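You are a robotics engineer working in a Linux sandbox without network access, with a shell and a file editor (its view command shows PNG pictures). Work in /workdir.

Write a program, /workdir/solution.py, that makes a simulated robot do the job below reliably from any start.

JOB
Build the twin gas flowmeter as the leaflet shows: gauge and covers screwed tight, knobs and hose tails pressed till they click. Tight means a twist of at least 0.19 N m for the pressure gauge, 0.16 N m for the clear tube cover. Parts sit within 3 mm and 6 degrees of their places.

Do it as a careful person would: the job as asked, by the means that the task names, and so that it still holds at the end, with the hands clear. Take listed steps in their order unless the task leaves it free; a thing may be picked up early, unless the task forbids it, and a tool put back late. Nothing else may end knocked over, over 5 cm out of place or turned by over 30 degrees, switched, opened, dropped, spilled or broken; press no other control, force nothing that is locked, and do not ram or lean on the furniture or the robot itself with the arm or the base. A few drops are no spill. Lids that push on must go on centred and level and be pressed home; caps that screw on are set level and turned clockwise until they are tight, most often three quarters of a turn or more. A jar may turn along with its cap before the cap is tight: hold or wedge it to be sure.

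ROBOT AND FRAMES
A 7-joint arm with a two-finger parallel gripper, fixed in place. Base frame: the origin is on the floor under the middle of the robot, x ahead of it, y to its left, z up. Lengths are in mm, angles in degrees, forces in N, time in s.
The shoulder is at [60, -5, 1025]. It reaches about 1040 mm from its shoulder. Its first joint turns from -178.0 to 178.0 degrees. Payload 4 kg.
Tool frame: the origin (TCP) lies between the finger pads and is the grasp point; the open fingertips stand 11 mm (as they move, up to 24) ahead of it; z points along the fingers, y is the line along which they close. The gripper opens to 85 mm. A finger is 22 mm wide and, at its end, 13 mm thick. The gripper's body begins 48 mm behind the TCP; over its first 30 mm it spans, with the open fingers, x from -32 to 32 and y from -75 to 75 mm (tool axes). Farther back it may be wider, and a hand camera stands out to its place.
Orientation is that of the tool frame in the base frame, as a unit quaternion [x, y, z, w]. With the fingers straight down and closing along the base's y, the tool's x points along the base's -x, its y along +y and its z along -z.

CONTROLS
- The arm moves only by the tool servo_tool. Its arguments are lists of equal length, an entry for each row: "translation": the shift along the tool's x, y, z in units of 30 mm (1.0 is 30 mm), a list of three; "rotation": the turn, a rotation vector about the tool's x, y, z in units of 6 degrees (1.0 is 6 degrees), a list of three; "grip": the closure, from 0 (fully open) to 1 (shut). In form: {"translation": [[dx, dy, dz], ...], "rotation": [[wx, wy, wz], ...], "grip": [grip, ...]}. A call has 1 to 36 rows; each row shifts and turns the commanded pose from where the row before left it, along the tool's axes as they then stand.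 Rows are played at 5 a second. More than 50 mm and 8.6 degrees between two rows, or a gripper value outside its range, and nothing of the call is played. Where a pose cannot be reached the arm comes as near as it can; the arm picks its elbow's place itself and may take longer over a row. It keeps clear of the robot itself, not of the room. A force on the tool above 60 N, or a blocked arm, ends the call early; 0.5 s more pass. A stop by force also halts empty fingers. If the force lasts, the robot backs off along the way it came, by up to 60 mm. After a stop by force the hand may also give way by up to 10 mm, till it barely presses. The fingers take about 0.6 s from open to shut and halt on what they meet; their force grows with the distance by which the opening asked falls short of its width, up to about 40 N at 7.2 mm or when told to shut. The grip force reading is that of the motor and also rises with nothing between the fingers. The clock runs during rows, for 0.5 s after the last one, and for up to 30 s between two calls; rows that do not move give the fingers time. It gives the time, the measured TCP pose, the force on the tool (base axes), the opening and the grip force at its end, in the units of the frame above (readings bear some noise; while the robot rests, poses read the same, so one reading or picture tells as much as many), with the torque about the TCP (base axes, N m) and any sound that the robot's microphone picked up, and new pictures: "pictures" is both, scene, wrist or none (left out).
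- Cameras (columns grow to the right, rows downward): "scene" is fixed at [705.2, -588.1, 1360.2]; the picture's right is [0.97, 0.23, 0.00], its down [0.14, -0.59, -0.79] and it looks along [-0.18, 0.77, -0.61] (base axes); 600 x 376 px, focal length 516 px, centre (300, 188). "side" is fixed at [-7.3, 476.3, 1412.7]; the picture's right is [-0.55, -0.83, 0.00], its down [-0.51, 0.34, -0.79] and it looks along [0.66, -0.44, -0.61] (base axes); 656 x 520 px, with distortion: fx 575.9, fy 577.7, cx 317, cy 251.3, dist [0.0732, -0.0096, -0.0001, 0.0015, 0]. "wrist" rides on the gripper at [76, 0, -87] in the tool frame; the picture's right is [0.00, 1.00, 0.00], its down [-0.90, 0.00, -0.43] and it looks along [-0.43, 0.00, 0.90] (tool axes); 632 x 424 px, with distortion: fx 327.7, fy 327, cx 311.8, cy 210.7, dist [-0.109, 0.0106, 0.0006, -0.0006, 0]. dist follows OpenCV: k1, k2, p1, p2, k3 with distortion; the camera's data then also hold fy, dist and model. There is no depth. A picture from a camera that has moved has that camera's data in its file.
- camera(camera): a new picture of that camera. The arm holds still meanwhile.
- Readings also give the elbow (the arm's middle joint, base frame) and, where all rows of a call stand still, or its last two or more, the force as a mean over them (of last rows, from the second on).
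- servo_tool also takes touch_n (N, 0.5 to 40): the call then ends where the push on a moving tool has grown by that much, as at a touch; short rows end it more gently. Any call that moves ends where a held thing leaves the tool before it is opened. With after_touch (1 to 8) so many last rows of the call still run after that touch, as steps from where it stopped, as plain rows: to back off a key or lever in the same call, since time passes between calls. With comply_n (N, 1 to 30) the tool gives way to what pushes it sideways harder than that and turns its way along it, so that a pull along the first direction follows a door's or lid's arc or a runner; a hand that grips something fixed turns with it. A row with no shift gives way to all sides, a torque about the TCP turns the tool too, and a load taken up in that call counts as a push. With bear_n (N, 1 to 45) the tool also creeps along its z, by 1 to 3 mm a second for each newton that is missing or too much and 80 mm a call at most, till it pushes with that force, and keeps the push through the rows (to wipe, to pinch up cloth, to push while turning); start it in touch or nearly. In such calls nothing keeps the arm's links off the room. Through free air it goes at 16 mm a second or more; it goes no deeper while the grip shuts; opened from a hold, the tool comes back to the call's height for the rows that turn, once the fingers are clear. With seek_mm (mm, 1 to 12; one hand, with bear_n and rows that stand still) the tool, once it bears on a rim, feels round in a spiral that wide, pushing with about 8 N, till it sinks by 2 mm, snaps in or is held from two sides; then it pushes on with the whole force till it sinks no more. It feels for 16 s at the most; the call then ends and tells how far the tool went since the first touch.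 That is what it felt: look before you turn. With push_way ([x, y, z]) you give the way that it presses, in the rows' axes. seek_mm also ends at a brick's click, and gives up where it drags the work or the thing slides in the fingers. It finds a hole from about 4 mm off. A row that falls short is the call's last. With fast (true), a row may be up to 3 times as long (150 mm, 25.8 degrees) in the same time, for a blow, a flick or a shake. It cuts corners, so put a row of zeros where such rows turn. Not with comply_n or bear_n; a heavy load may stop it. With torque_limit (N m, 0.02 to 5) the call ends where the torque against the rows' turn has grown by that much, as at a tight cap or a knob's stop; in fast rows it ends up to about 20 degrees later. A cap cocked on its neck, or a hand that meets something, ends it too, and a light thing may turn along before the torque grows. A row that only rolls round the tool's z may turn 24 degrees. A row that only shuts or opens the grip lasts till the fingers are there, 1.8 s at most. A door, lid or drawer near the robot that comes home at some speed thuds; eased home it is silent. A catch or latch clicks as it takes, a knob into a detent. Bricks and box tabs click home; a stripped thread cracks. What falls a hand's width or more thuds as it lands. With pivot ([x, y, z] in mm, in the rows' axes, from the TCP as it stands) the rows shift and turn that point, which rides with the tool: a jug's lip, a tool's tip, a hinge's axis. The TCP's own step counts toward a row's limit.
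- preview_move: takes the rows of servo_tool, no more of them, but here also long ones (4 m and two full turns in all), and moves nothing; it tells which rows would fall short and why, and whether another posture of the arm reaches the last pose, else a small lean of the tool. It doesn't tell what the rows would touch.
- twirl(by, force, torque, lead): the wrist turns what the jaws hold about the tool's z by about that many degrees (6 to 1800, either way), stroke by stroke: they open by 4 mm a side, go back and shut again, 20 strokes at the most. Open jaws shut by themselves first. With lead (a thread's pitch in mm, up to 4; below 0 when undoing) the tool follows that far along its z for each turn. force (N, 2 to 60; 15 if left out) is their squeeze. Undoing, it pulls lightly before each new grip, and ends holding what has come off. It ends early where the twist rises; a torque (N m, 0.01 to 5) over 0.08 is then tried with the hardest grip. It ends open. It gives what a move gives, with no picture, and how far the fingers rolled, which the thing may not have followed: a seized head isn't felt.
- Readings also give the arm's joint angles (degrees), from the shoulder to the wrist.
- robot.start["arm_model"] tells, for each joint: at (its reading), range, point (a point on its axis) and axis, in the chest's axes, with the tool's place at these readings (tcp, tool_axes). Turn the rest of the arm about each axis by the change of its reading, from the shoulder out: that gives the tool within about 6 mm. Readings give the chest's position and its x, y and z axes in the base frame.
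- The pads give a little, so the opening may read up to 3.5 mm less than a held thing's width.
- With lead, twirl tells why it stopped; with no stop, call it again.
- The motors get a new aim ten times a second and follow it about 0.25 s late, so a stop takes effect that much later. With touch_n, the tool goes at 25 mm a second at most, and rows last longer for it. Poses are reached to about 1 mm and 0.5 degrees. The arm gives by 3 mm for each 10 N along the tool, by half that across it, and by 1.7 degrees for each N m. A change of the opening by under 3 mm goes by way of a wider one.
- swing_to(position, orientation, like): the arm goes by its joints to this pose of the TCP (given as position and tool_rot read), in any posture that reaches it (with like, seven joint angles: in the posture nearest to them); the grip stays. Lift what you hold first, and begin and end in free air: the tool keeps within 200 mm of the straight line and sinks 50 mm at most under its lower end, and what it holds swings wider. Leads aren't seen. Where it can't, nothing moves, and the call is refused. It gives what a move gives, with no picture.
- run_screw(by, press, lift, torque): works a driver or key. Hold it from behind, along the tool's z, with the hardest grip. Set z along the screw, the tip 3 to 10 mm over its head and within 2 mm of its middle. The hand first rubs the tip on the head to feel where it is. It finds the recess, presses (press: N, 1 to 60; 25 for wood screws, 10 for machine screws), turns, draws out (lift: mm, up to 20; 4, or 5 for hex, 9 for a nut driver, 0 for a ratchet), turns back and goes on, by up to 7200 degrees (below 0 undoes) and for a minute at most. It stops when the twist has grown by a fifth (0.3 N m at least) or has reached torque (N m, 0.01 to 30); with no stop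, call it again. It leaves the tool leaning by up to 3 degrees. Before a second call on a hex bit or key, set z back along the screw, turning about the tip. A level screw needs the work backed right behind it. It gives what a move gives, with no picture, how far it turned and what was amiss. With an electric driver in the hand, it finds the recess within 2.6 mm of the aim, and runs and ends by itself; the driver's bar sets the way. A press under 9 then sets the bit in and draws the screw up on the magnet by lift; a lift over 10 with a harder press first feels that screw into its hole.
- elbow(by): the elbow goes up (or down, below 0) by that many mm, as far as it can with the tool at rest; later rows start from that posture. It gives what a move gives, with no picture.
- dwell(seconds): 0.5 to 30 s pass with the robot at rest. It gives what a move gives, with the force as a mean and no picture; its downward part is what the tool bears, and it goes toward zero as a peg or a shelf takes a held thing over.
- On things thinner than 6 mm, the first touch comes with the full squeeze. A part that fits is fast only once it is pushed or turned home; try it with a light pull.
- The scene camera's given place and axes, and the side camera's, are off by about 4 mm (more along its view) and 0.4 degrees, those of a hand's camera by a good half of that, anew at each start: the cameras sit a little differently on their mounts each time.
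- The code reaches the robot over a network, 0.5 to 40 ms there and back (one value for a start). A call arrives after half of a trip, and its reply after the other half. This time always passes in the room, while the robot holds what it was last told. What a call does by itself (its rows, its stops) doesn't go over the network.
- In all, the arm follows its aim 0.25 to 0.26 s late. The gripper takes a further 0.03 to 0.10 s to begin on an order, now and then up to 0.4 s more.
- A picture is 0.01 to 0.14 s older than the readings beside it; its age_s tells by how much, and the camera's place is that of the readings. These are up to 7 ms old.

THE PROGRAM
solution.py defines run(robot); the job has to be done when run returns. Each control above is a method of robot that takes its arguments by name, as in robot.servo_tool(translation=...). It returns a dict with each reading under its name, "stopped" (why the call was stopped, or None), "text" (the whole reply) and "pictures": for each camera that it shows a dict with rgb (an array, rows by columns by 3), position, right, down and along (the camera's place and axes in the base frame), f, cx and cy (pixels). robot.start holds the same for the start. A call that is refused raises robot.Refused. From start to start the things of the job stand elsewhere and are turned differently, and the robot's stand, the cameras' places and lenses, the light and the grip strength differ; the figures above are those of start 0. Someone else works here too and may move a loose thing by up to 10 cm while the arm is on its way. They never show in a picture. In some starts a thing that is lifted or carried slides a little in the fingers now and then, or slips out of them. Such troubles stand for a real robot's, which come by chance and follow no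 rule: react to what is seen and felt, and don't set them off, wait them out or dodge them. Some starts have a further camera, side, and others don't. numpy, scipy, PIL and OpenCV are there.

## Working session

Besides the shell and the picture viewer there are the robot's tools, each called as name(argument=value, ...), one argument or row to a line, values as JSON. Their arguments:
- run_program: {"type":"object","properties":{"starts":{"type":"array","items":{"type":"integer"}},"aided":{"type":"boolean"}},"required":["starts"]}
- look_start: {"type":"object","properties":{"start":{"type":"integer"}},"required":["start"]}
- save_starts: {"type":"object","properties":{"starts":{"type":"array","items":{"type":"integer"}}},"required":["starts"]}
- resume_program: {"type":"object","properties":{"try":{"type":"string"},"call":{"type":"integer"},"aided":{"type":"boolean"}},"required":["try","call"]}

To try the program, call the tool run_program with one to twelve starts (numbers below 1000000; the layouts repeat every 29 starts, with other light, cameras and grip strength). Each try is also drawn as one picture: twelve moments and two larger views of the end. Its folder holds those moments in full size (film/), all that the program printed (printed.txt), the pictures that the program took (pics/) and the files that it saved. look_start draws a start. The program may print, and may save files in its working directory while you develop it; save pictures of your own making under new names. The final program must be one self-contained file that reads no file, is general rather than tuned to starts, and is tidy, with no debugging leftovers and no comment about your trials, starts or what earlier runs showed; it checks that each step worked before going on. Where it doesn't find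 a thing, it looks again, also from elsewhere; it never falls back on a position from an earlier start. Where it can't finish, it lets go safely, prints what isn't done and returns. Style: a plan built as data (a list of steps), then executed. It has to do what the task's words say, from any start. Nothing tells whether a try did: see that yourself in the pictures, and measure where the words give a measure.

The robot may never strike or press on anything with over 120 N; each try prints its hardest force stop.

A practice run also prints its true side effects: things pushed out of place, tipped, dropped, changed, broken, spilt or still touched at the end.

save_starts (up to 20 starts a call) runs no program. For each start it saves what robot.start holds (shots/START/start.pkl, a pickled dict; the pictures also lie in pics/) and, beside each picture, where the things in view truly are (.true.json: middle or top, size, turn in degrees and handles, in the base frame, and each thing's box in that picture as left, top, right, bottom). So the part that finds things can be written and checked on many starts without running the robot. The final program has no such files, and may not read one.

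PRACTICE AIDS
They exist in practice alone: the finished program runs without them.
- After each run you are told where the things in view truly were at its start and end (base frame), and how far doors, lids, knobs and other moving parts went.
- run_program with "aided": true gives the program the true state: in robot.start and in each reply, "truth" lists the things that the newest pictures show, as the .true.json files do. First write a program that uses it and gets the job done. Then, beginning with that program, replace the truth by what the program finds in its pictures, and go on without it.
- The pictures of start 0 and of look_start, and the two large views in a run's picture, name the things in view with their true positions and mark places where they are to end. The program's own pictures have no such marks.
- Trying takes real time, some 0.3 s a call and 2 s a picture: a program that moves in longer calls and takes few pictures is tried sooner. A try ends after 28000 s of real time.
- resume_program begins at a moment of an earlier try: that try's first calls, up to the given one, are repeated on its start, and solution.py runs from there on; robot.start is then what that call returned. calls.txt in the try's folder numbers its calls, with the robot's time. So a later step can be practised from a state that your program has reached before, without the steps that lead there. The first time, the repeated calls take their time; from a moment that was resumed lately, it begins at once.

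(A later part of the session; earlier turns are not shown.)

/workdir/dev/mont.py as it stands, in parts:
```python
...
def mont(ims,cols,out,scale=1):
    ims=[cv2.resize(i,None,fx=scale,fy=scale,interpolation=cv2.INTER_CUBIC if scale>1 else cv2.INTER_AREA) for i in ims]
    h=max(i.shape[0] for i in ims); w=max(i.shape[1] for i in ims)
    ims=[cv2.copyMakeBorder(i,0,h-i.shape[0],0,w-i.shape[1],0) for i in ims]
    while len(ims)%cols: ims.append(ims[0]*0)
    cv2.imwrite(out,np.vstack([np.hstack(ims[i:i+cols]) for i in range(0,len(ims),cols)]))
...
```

View /workdir/v/a.png

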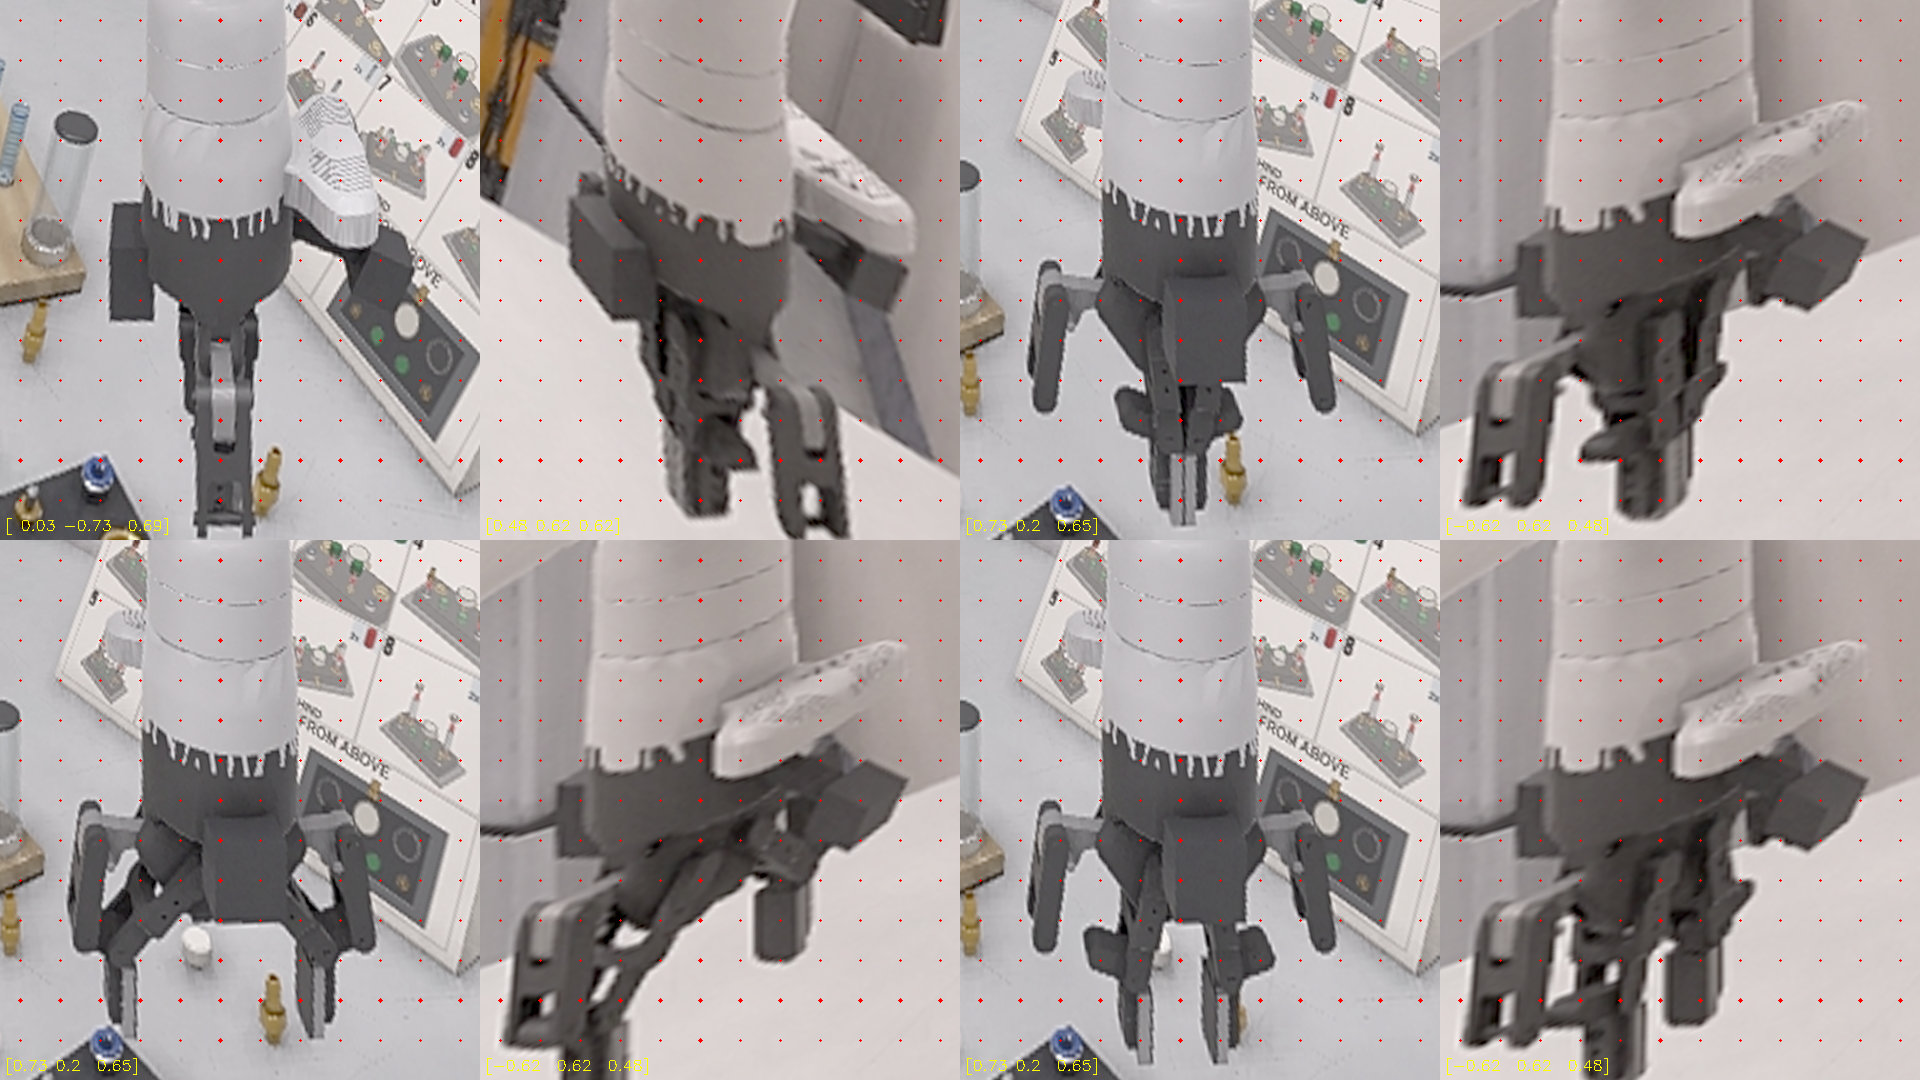

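```bash
cd /workdir && ls . dev runs v shots/0 shots/0/* | head -120 && cat dev/base.py dev/base2.py dev/cam.py dev/truth.py dev/mont.py
```

```text
shots/0/start.pkl

.:
dev
pics
runs
shots
solution.py
start0
v

dev:
__pycache__
ba.py
base.py
base2.py
cam.py
mont.py
truth.py

runs:
002_start1
004_start0
005_start0
006_start0
007_start6
008_start0
009_start0
010_start0

shots/0:
pics
start.pkl

shots/0/pics:
000_scene.json
000_scene.png
000_scene.true.json
000_side.json
000_side.png
000_side.true.json
000_wrist.json
000_wrist.png
000_wrist.true.json

v:
a.png
b.png
m0.png
m1.png
m2.png
m3.png
import numpy as np, cv2, pickle, os, time
from scipy.spatial.transform import Rotation as Rot
def down(yaw):
    c,s=np.cos(np.radians(yaw)),np.sin(np.radians(yaw))
    return np.array([[c,-s,0],[s,c,0],[0,0,1]])@np.diag([-1.,1,-1])
CAM=np.array([76,0,-87.]); CR=np.array([[0,1,0],[-.9022,0,-.4312],[-.4312,0,.9022]]).T
class Arm:
    def __init__(s,robot):
        s.r=robot; s.take(robot.start); s.grip=0; s.log=[]
        s.cp,s.cR=s.p.copy(),s.R.copy()
    def take(s,o):
        s.o=o
        if 'position' in o:
            s.p=np.array(o['position'],float); s.R=Rot.from_quat(o['tool_rot']).as_matrix()
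        return o
    def rows(s,p,R,step=40,ang=8,p0=None,R0=None):
        p0=s.p if p0 is None else p0; R0=s.R if R0 is None else R0
        rv=Rot.from_matrix(R0.T@R).as_rotvec()
        n=int(max(1,np.ceil(np.linalg.norm(p-p0)/step),np.ceil(np.degrees(np.linalg.norm(rv))/ang)))
        T=[];W=[]
        for i in range(n):
            Ri=R0@Rot.from_rotvec(rv*i/n).as_matrix()
            T.append((Ri.T@(p-p0)/n/30).tolist()); W.append((np.degrees(rv)/n/6).tolist())
        return T,W
    def go(s,p,R=None,grip=None,step=40,ang=8,hold=0,**k):
        p=np.array(p,float); R=s.R if R is None else R
        if grip is not None: s.grip=grip
        T,W=s.rows(p,R,step,ang)
        T+=[[0,0,0]]*hold; W+=[[0,0,0]]*hold
        for i in range(0,len(T),36):
            o=s.take(s.r.servo_tool(translation=T[i:i+36],rotation=W[i:i+36],grip=[s.grip]*len(T[i:i+36]),**k))
            if o['stopped']: break
        print('go',p.round(1),'err',(s.p-p).round(2),np.degrees(Rot.from_matrix(s.R@R.T).as_rotvec()).round(2),'F',o['contact_force'],o['stopped'],'t',o['t'],'q',o['joint angles'])
        return o
    def pic(s,name='',cam='wrist'):
        o=s.r.camera(camera=cam); s.take(o)
        d=dict(o['pictures'][cam]); d.update(p=s.p,R=s.R,name=name,truth=o.get('truth'),gap=o.get('finger_gap'))
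        s.log.append(d); return d
    def save(s): pickle.dump(s.log,open('log.pkl','wb'))
    def look(s,target,yaw,dist,tilt=0):
        R=down(yaw)@Rot.from_rotvec([0,np.radians(tilt),0]).as_matrix()
        c=np.array(target,float)-dist*(R@CR[:,2])
        return c-R@CAM,R
def pose(az,tilt):
    """camera on the side az, fingers leaning towards az by tilt"""
    return Rot.from_euler('z',az,degrees=True).as_matrix()@Rot.from_euler('y',-tilt,degrees=True).as_matrix()@np.diag([1.,-1,-1])
def lookat(target,az,tilt,dist,up=0):
    R=pose(az,tilt); d=R@CR@np.array([0,-np.tan(np.radians(up)),1]); d/=np.linalg.norm(d)
    return np.array(target,float)-dist*d-R@CAM,R
def things(o):
    T=o['truth']; return T['things'] if isinstance(T,dict) else T
np.set_printoptions(suppress=True,linewidth=200)
from base import *
class Arm2(Arm):
    def swing(s,p,R,like=None):
        p=np.array(p,float)
        if like is None:
            az=np.degrees(np.arctan2(p[1],p[0]-60)); x=R[:,0]; rel=(np.degrees(np.arctan2(x[1],x[0]))-az+180)%360-180
            like=[-az,45,0,65,0,55,rel]
        o=s.take(s.r.swing_to(position=p.tolist(),orientation=Rot.from_matrix(R).as_quat().tolist(),like=like))
        s.cp,s.cR=p.copy(),R.copy()
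        print('swing',p.round(1),'err',(s.p-p).round(2),'t',o['t'],o['joint angles'],o['stopped'])
    def go(s,p,R=None,grip=None,step=40,ang=8,hold=0,quiet=False,**k):
        p=np.array(p,float); R=s.cR if R is None else R
        if grip is not None: s.grip=grip
        T,W=s.rows(p,R,step,ang,s.cp,s.cR)
        T+=[[0,0,0]]*hold; W+=[[0,0,0]]*hold
        for i in range(0,len(T),36):
            o=s.take(s.r.servo_tool(translation=T[i:i+36],rotation=W[i:i+36],grip=[s.grip]*len(T[i:i+36]),**k))
            if o['stopped']: break
        if o['stopped']:
            d=p-s.cp; u=np.clip((s.p-s.cp)@d/max(d@d,1e-9),0,1)
            s.cp=s.cp+u*d; s.cR=s.cR@Rot.from_rotvec(Rot.from_matrix(s.cR.T@R).as_rotvec()*u).as_matrix()
        else: s.cp,s.cR=p.copy(),R.copy()
        extra=[l for l in o['text'].split('\n') if l.split(':')[0] not in ('t','position','tool_rot','contact_force','ft_torque','finger_gap','gripper_force','joint angles','elbow','chest position','chest axes',"joints allow a turn about the tool's z of")]
        if not quiet: print('go',p.round(1),'err',(s.p-p).round(2),np.degrees(Rot.from_matrix(s.R@R.T).as_rotvec()).round(2),'F',o['contact_force'],o['ft_torque'],'gap',o['finger_gap'],o['gripper_force'],'t',o['t'],extra)
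        return o
    def pic(s,name='',cam='wrist'):
        d=Arm.pic(s,name,cam); d.update(cp=s.cp.copy(),cR=s.cR.copy(),q=s.o.get('joint angles')); return d
def settle(a,p,tol=.3,n=8):
    p=np.array(p,float)
    for i in range(n):
        e=p-a.p
        if np.hypot(*e[:2])<tol and abs(e[2])<.8: break
        a.go(a.cp+e*(1 if np.linalg.norm(e)>1 else .8),quiet=True)
    print('settle',i,(a.p-p).round(2))
def brief(o,tag=''):
    extra=[l for l in o['text'].split('\n') if l.split(':')[0] not in ('t','position','tool_rot','contact_force','ft_torque','finger_gap','gripper_force','joint angles','elbow','chest position','chest axes',"joints allow a turn about the tool's z of")]
    print(tag,o['position'],'F',o['contact_force'],'T',o['ft_torque'],'gap',o['finger_gap'],o['gripper_force'],'q7',o['joint angles'][6],extra)
def tell(o,name):
    for t in things(o):
        if name in t['name'] and t['centre'][1]<60 and t['centre'][0]>590: print('   truth',{k:v for k,v in t.items() if k!='box'})
def ik(p,R):
    W=np.array(p)-309.5*R[:,2]-[60,0,1025]; d=np.linalg.norm(W); q1=np.arctan2(W[1],W[0])
    q4=np.arccos(np.clip((d*d-420.8**2-314.4**2)/(2*420.8*314.4),-1,1))
    q2=np.arctan2(np.hypot(*W[:2]),W[2])-np.arctan2(314.4*np.sin(q4),420.8+314.4*np.cos(q4))
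    M=Rot.from_euler('ZY',[q1,q2+q4]).as_matrix().T@R@np.diag([-1,-1,1])
    a,b,c=Rot.from_matrix(M).as_euler('ZYZ'); w=lambda x:(x+np.pi)%(2*np.pi)-np.pi
    S=[np.degrees([q1,q2,0,q4,-a,b,-c]),np.degrees([q1,q2,0,q4,w(np.pi-a),-b,w(np.pi-c)])]
    return min(S,key=lambda q:max(abs(q[4]),abs(q[6]))).tolist()
from base import *
class Cam:
    def __init__(s,d,pos=None,C=None):
        s.pos=np.array(d['position'],float) if pos is None else pos
        s.C=np.array([d['right'],d['down'],d['along']]).T if C is None else C
        s.K=np.array([[d['f'],0,d['cx']],[0,d.get('fy',d['f']),d['cy']],[0,0,1]]); s.k=np.array(d.get('dist',np.zeros(5)),float); s.rgb=d['rgb']
    def proj(s,P):
        q=(np.asarray(P,float)-s.pos)@s.C; x,y=q[...,0]/q[...,2],q[...,1]/q[...,2]; r=x*x+y*y; k=s.k
        g=1+k[0]*r+k[1]*r*r
        return np.stack([(x*g+2*k[2]*x*y+k[3]*(r+2*x*x))*s.K[0,0]+s.K[0,2],(y*g+k[2]*(r+2*y*y)+2*k[3]*x*y)*s.K[1,1]+s.K[1,2]],-1)
    def ray(s,uv):
        n=cv2.undistortPoints(np.array(uv,float).reshape(-1,1,2),s.K,s.k).reshape(-1,2)
        return np.c_[n,np.ones(len(n))]@s.C.T
    def onplane(s,uv,z):
        d=s.ray(uv); return s.pos+d*((z-s.pos[2])/d[:,2])[:,None]
import json,pickle,glob
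def truth(s):
    T={}
    for f in glob.glob(f'/workdir/shots/{s}/pics/*.true.json'):
        for th in json.load(open(f))['things']: T[(th['name'],tuple(th['centre']))]=th
    return list(T.values())
import sys,cv2,numpy as np
def mont(ims,cols,out,scale=1):
    ims=[cv2.resize(i,None,fx=scale,fy=scale,interpolation=cv2.INTER_CUBIC if scale>1 else cv2.INTER_AREA) for i in ims]
    h=max(i.shape[0] for i in ims); w=max(i.shape[1] for i in ims)
    ims=[cv2.copyMakeBorder(i,0,h-i.shape[0],0,w-i.shape[1],0) for i in ims]
    while len(ims)%cols: ims.append(ims[0]*0)
    cv2.imwrite(out,np.vstack([np.hstack(ims[i:i+cols]) for i in range(0,len(ims),cols)]))
if __name__=='__main__':
    mont([cv2.imread(f) for f in sys.argv[4:]],int(sys.argv[2]),sys.argv[1],float(sys.argv[3]))
```

```bash
cd /workdir && cat dev/ba.py && cat solution.py
```

```text
import sys,pickle; sys.path.insert(0,'/workdir/dev')
from cam import *
from mont import *
from scipy.optimize import least_squares
from scipy import ndimage as ndi
L=pickle.load(open(sys.argv[1],'rb')); L=[d for d in L if d['name']=='block']
G=dict(sx=62,sy=18,sz=788,sr=15,hz=778,hr=1.7,px=72,py=-27,pz=791,pro=9,pri=5.5,bx=90,by=45,bz=776,tx=110,ty=60,tz=748,gz=794,gr=4.8,gy=18,kx=25,ky=-27,kz=796,kr=2.3)
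fixed=dict(tx=110)
keys=[k for k in G]
def circ(x,y,z,r,n=24):
    a=np.arange(n)*2*np.pi/n; N=np.c_[np.cos(a),np.sin(a),0*a]; return N*r+[x,y,z],N
def rect(x,y,z):
    u=np.linspace(-.9,.9,14); P=[];N=[]
    for s in(1,-1):
        P+=[np.c_[u*x,u*0+s*y,u*0+z],np.c_[u*0+s*x,u*y,u*0+z]]; N+=[np.tile([0,s,0],(14,1)),np.tile([s,0,0],(14,1))]
    return np.vstack(P),np.vstack(N)
def model(g):
    o=[]
    for s in(1,-1):
        o+=[('hole',*circ(s*g['sx'],g['sy'],g['hz'],g['hr'],12),'y',1),('sock',*circ(s*g['sx'],g['sy'],g['sz'],g['sr']),'y',-1),
            ('port',*circ(s*g['px'],g['py'],g['pz'],g['pro']),'b',-1),('pin',*circ(s*g['px'],g['py'],g['pz'],g['pri']),'b',1),('stem',*circ(s*g['kx'],g['ky'],g['kz'],g['kr'],12),'B',-1)]
    o+=[('body',*rect(g['bx'],g['by'],g['bz']),'l',1),('plate',*rect(g['tx'],g['ty'],g['tz']),'l',1),('stud',*circ(0,g['gy'],g['gz'],g['gr']),'l',-1)]
    return o
def unpack(x):
    g=dict(zip(keys,x[9:])); return x[:2],x[2],x[3:6],x[6:9],g
MODE=sys.argv[2]
def cam(d,t,w):
    C=np.array([d['right'],d['down'],d['along']]).T; R=C@CR.T
    base=d['p']+R@CAM if MODE=='tool' else np.array(d['position'])
    return Cam(d,base+R@t,C@Rot.from_rotvec(np.radians(w)).as_matrix())
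def world(x,P): return P@Rot.from_euler('z',x[2],degrees=True).as_matrix().T+[x[0],x[1],0]
yaw=-136; x=np.r_[676+4.5*np.sin(np.radians(yaw)),-46-4.5*np.cos(np.radians(yaw)),yaw,np.zeros(6),[G[k] for k in keys]]; x0=x.copy()
def chan(d,c):
    f=d['rgb'].astype(np.float32)
    return {'y':f[...,0]*.6+f[...,1]*.4,'b':f[...,2]-f[...,0]*.5,'l':f.mean(2),'B':f[...,2]}[c]
for it,w in enumerate((7,6,4,3,2,2,2)):
    M=[]; _,_,t,ww,g=unpack(x); mod=model(g)
    for vi,d in enumerate(L):
        c=cam(d,t,ww)
        for mi,(n,P,N,ch,sg) in enumerate(mod):
            Pw=world(x,P); Nw=world(x,P+N*.1)-Pw; Tw=np.cross([0,0,1],Nw)
            uv=c.proj(Pw); tt=c.proj(Pw+Tw)-uv; nn=np.c_[tt[:,1],-tt[:,0]]; nn/=np.linalg.norm(nn,axis=1)[:,None]; nn*=np.sign(((c.proj(Pw+Nw)-uv)*nn).sum(1))[:,None]
            v=c.pos-Pw; v/=np.linalg.norm(v,axis=1)[:,None]; face=(v*Nw).sum(1)*10
            ok=(uv[:,1]<255)|((abs(uv[:,0]-312)<100)&(uv[:,1]<400)); ok&=(uv[:,1]>5)&(uv[:,0]>5)&(uv[:,0]<626)
            if n in('sock','body','plate','port','stem','stud'): ok&=face<.03
            if n=='pin': ok&=face>-.03
            if n=='hole': ok&=v[:,2]>.8
            if it<2 and n in('stem','stud','hole'): ok&=False
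            s=np.arange(-w-1,w+1.01,.25); pts=uv[:,None]+nn[:,None]*s[None,:,None]
            pr=ndi.map_coordinates(chan(d,ch),[pts[...,1],pts[...,0]],order=1); gr=ndi.gaussian_filter1d(pr,2.5,axis=1,order=1)*sg*4
            k=gr[:,4:-4].argmax(1)+4; i=np.arange(len(k)); a,b,e=gr[i,k-1],gr[i,k],gr[i,k+1]
            off=s[k]+.25*.5*(a-e)/np.minimum(a-2*b+e,-1e-6); ok&=(b>5)&(b>=a)&(b>=e)
            if ok.any(): M.append((vi,mi,ok,(uv+nn*off[:,None])[ok],nn[ok]))
    def res(x,split=False):
        _,_,t,ww,g=unpack(x); mod=[world(x,m[1]) for m in model(g)]; cs=[cam(d,t,ww) for d in L]
        r=[((cs[vi].proj(mod[mi][ok])-q)*nn).sum(1) for vi,mi,ok,q,nn in M]
        return r if split else np.concatenate(r+[(x-x0)*(.02 if it>1 else np.r_[np.ones(9)*.02,np.ones(len(keys))*1])])
    x=least_squares(res,x,loss='cauchy',f_scale=.5 if it>1 else 2,max_nfev=15).x
r=res(x,True); print(x[:9].round(2)); print({k:round(float(v),2) for k,v in unpack(x)[4].items()})
print('per view',[round(float(np.median(abs(np.concatenate([q for q,m in zip(r,M) if m[0]==v])))),2) for v in range(len(L))])
print('per feat',[(mod[v][0],round(float(np.median(abs(np.concatenate([q for q,m in zip(r,M) if m[1]==v])))),2)) for v in range(len(mod))])
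ims=[]
for d in L:
    _,_,t,ww,g=unpack(x); c=cam(d,t,ww); im=cv2.resize(d['rgb'][...,::-1],None,fx=2,fy=2,interpolation=cv2.INTER_CUBIC)
    for m in model(g):
        for u in c.proj(world(x,m[1])): cv2.circle(im,tuple(((u+.5)*2-.5).round().astype(int).tolist()),1,(0,255,0),-1)
    ims.append(im[:600,200:1100])
mont([ims[i] for i in(0,4,7,8)],2,'/workdir/v/a.png')
import sys; sys.path.insert(0,'/workdir/dev')
from base2 import *
def run(robot):
    a=Arm2(robot); T=things(robot.start)
    B=lambda x,y:np.array([672.9,-43.0])+Rot.from_euler('z',-136.1,degrees=True).as_matrix()[:2,:2]@[x,y]
    sw=lambda p,R:(print('like',np.round(ik(p,R))),a.swing(p,R,ik(p,R)))
    def go(p,R=None,**k):
        a.cp,a.cR=a.p.copy(),a.R.copy(); return a.go(p,R,**k)
    g=lambda n:[t for t in T if t['name']==n]
    G=lambda w:1-w/85
    for az,w in ((10,0),(100,0),(100,85),(100,30)):
        sw([760,-60,900],pose(az,15*(az==10))) if w==0 else go(a.p,grip=G(w),hold=3)
        go(a.p,grip=G(w),hold=3,quiet=True); a.pic('hand','scene'); a.pic('hand','side')
    go(a.p+[0,0,100],quiet=True)
    def glide(p,R):
        for h in (6,4,2,0): go(np.array(p)+[0,0,h],R,quiet=True,step=3)
    c=g('pressure gauge')[0]['centre']; R=pose(20,0)
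    sw([c[0],c[1],1020],R); go([c[0],c[1],810],grip=G(56),quiet=True); glide([c[0],c[1],797],R); a.go(a.cp,grip=1,hold=3); go([c[0],c[1],920],quiet=True)
    R=pose(60,0); go([*B(0,18),920],R,quiet=True); go([*B(0,18),843],R,quiet=True); glide([*B(0,18),833],R); a.go(a.cp-[0,0,8],touch_n=3,step=2)
    z0=a.p[2]
    for k in range(11):
        Rs=pose(60,0); a.go(a.cp-[0,0,2],quiet=True)
        o=a.take(robot.servo_tool(translation=[[0,0,.001]]*22,rotation=[[0,0,8/6]]*22,grip=[1]*22,torque_limit=.15)); brief(o,'stroke %d'%k); print('   ',o['joint angles'])
        if o['stopped']: break
        a.cp,a.cR=a.p.copy(),a.R.copy(); a.go(a.cp,grip=G(52),hold=2); z0-=.73
        go([*B(0,18),z0],pose(-30,0),quiet=True); go([*B(0,18),z0],Rs,quiet=True); go([*B(0,18),z0],Rs); a.go(a.cp,grip=1,hold=2)
    a.pic('x'); tell(a.o,'gauge')
    for i in range(16):
        o=a.take(robot.servo_tool(translation=[[0,0,0]]*4,rotation=[[0,0,.5]]+[[0,0,0]]*3,grip=[1]*4)); brief(o,'more %.1f'%np.degrees(np.arctan2(a.R[1,0],a.R[0,0])))
    a.pic('x'); tell(a.o,'gauge')
    for i in range(5):
        o=a.take(robot.servo_tool(translation=[[.1,0,0]]+[[0,0,0]]*3,rotation=[[0,0,0]]*4,grip=[1]*4)); brief(o,'shove')
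    a.pic('x'); tell(a.o,'gauge'); tell(a.o,'block')
    a.cp,a.cR=a.p.copy(),a.R.copy(); a.go(a.cp,grip=G(70),hold=3); go(a.p+[0,0,150])
    a.save()
```

View /workdir/start0/pics/000_scene.png

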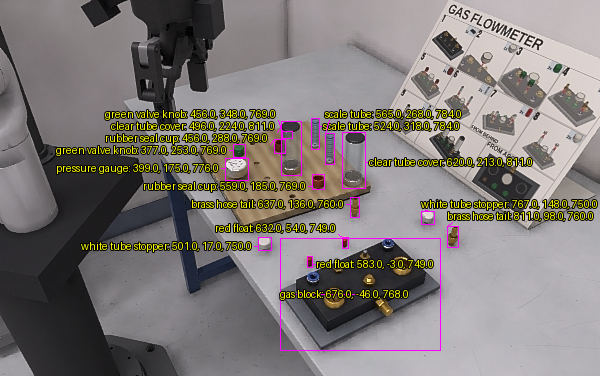

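```bash
cd /workdir && python -c "
import sys,pickle; sys.path.insert(0,'dev')
from mont import *
for r in ('004_start0','005_start0','006_start0','007_start6','008_start0','009_start0'):
    try:
        L=pickle.load(open(f'runs/{r}/log.pkl','rb')); print(r,[d['name'] for d in L])
    except Exception as e: print(r,e)
L=pickle.load(open('runs/007_start6/log.pkl','rb'))
mont([d['rgb'][...,::-1] for d in L[:9]],3,'v/a.png')
"; cat shots/6/pics/000_scene.true.json | head -c 2500
```

```text
004_start0 ['leaf', 'leaf', 'block', 'block', 'block', 'blocktop', 'blockside', 'white tube stopper', 'red float', 'brass hose tail']
005_start0 ['block', 'block', 'block', 'block', 'block', 'block', 'block', 'block', 'block', 'block', 'block', 'block', 'fingers', 'fingers', 'fingers', 'fingers', 'fingers', 'fingers']
006_start0 ['rep', 'rep', 'rep', 'rep', 'rep', 'rep', 'rep', 'rep', 'step', 'step', 'step', 'step', 'step', 'step', 'step', 'step', 'block', 'block', 'block', 'block', 'block', 'block', 'block', 'block', 'block', 'block', 'block', 'block', 'block']
007_start6 ['white tube stopper', 'white tube stopper', 'white tube stopper', 'white tube stopper', 'red float', 'pressure gauge', 'green valve knob', 'rubber seal cup', 'rubber seal cup', 'scale tube', 'scale tube', 'clear tube cover']
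008_start0 ['held', 'over', 'x', 'left', 'held', 'over', 'left', 'held', 'over', 'left']
009_start0 ['held', 'over', 'x', 'x', 'x', 'x', 'x', 'x', 'x', 'x', 'x', 'x', 'x', 'x', 'left', 'held', 'over', 'left', 'held', 'over', 'left', 'held', 'over', 'left', 'held', 'over', 'left', 'held', 'over', 'x', 'x', 'x', 'x', 'x', 'x', 'x', 'x', 'x', 'x', 'x', 'x', 'left']
{"time_s": 0.0, "things": [{"name": "gas block", "centre": [718.0, 37.0, 768.0], "size": [220.0, 129.0, 56.0], "yaw": -176.0, "tilt": 0, "foot_top_z": [740.0, 796.0], "box": [336, 224, 461, 287]}, {"name": "rubber seal cup", "centre": [520.0, 147.0, 769.0], "size": [23.0, 23.0, 19.0], "yaw": 132.0, "tilt": 0, "foot_top_z": [760.0, 779.0], "box": [289, 198, 300, 212]}, {"name": "scale tube", "centre": [554.0, 392.0, 784.0], "size": [16.0, 16.0, 80.0], "yaw": -44.0, "tilt": 0, "foot_top_z": [744.0, 824.0], "box": [306, 102, 313, 127]}, {"name": "red float", "centre": [602.0, 130.0, 749.0], "size": [10.0, 10.0, 18.0], "yaw": -141.0, "tilt": 0, "foot_top_z": [740.0, 758.0], "box": [332, 213, 337, 221]}, {"name": "white tube stopper", "centre": [459.0, 142.0, 750.0], "size": [21.0, 21.0, 20.0], "yaw": 140.0, "tilt": 90, "foot_top_z": [736.0, 765.0], "box": [259, 208, 270, 219]}, {"name": "rubber seal cup", "centre": [622.0, 264.0, 769.0], "size": [23.0, 23.0, 19.0], "yaw": -157.0, "tilt": 0, "foot_top_z": [760.0, 779.0], "box": [336, 155, 347, 168]}, {"name": "scale tube", "centre": [600.0, 348.0, 784.0], "size": [16.0, 16.0, 80.0], "yaw": -44.0, "tilt": 0, "foot_top_z": [744.0, 824.0], "box": [326, 115, 334, 140]}, {"name": "red float", "centre": [389.0, 168.0, 749.0], "size": [10.0, 10.0, 18.0], "yaw": 8.0, "tilt": 0, "foot_top_z": [740.0, 758.0], "box": [229, 199, 235, 207]}, {"name": "white tube stopper", "centre":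 [651.0, 398.0, 750.0], "size": [21.0, 21.0, 20.0], "yaw": -154.0, "tilt": 0, "foot_top_z": [740.0, 760.0], "box": [345, 120, 354, 130]}, {"name": "pressure gauge", "centre": [448.0, 235.0, 776.0], "size": [42.0, 42.0, 32.0], "yaw": -44.0, "tilt": 0, "foot_top_z": [760.0, 792.0], "box": [250, 158, 271, 178]}, {"name": "clear tube cover", "centre": [522.0, 433.0, 811.0], "size": [39.0, 39.0, 103.0], "yaw": -150.0, "tilt": 0, "foot_top_z": [760.0, 863.0], "box": [287, 74, 304, 118]}, {"name": "green valve knob", "centre": [508.0, 222.0, 769.0], "size": [22.0, 22.0, 18.0], "yaw": 137.0, "tilt": 0, "foot_top_z": [760.0, 778.0], "box": [284, 171, 294, 184]}, {"name": "brass hose tail", "centre": [351.0, 205.0, 760.0], "size": [15.0, 17.0, 41.0], "yaw": -117.0, "tilt": 0, "foot_top_z": [740.0, 781.0], "box": [211, 178, 219, 193]}, {"name": "clear tube cover", "centre": [544.0, 308.0, 811.0], "size": [39.0, 39.0, 103.0], "yaw": 137.0, "tilt": 0, "foot_top_z": [760.0, 863.0], "box": [296, 111, 314, 157]}, {"name": "green valve knob", "centre": [553.0, 248
```

View /workdir/v/a.png

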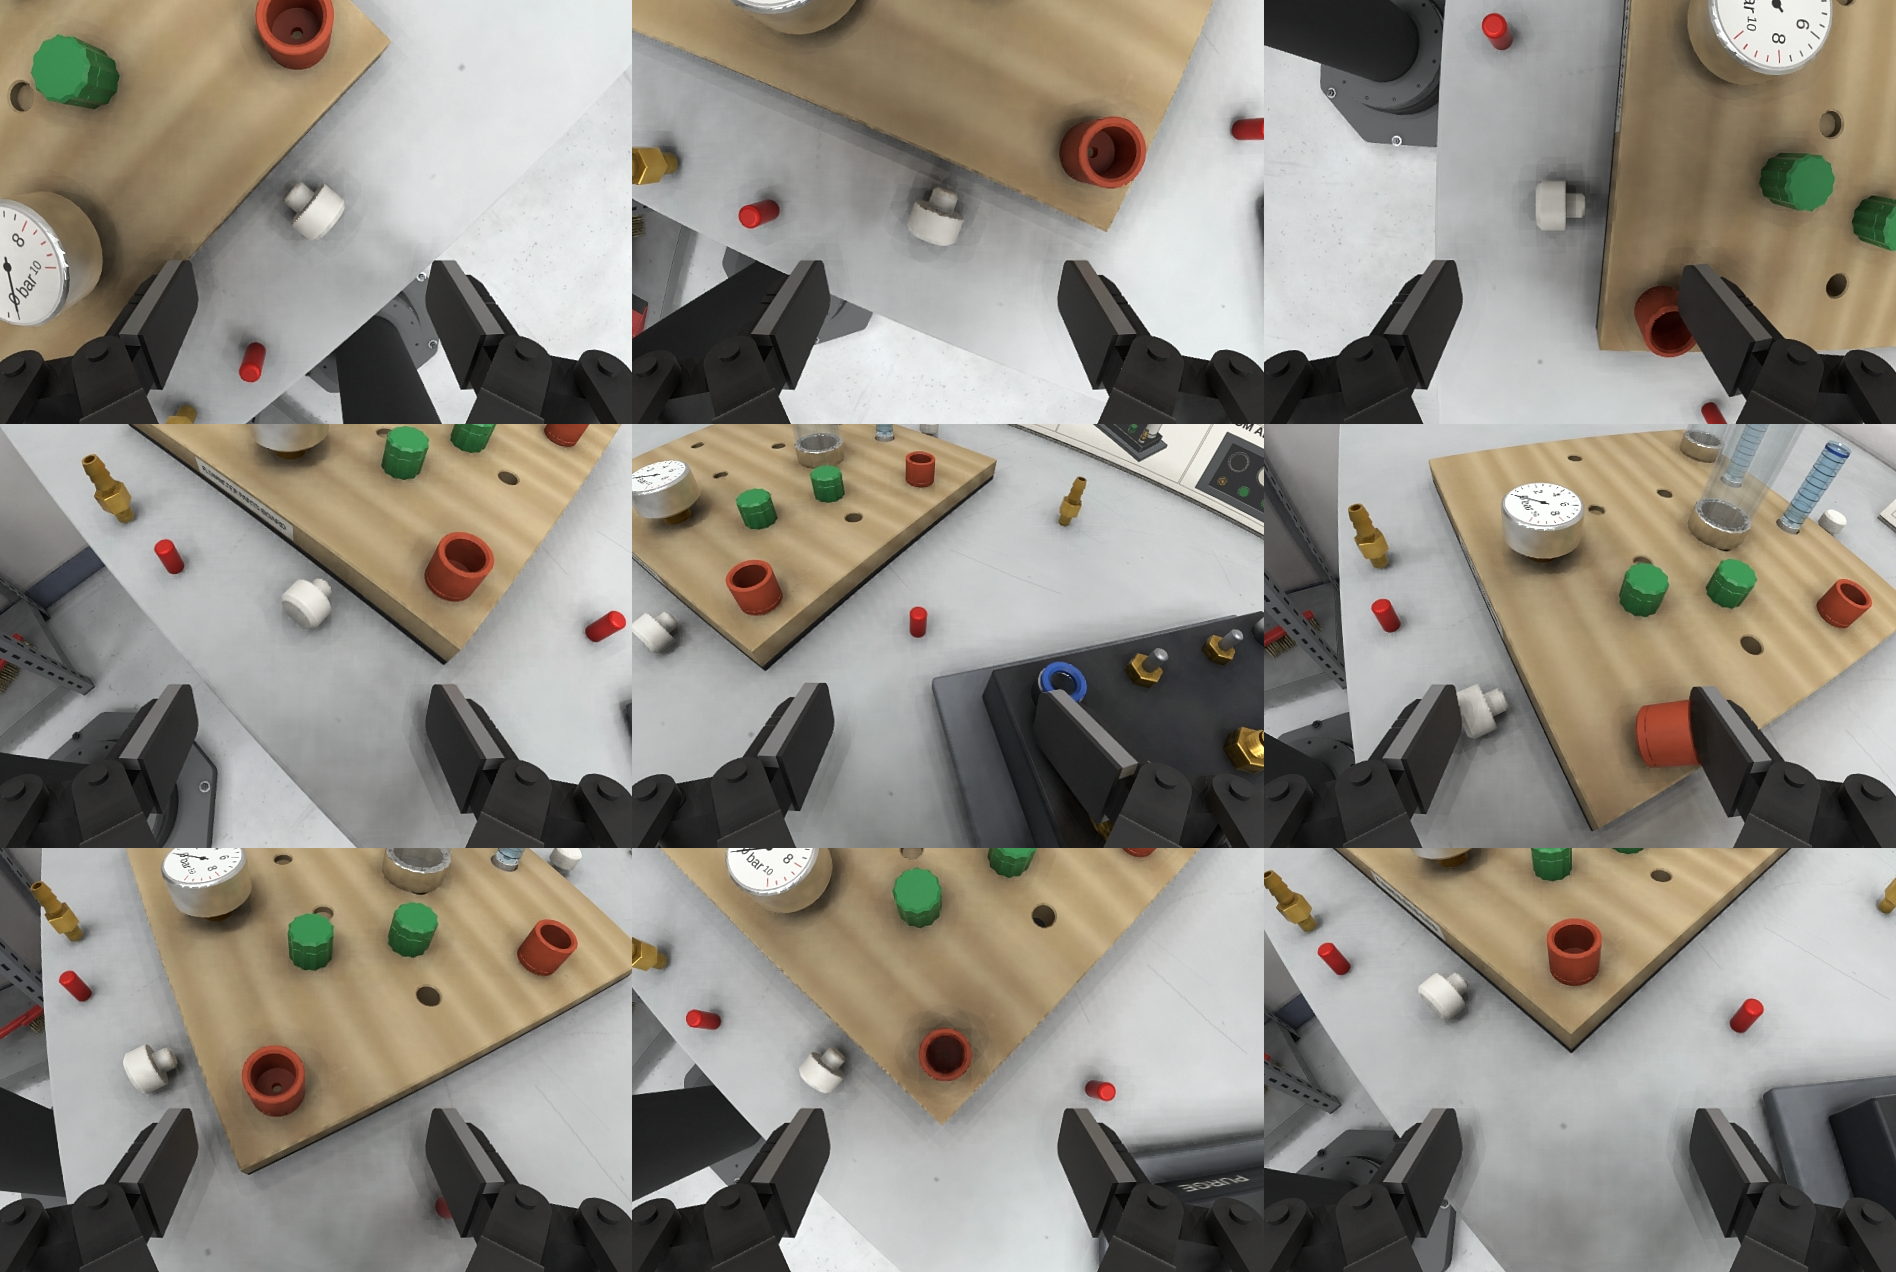

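```bash
cd /workdir && python -c "
import sys,pickle; sys.path.insert(0,'dev')
from mont import *
L=pickle.load(open('runs/008_start0/log.pkl','rb'))+pickle.load(open('runs/009_start0/log.pkl','rb'))
L=[d for d in L if d['name'] in('over',)]
mont([d['rgb'][...,::-1] for d in L[:9]],3,'v/a.png')
L=pickle.load(open('runs/004_start0/log.pkl','rb'))
mont([d['rgb'][...,::-1] for d in L[:2]],2,'v/b.png',1.5)
"
```

```text
(no output)
```

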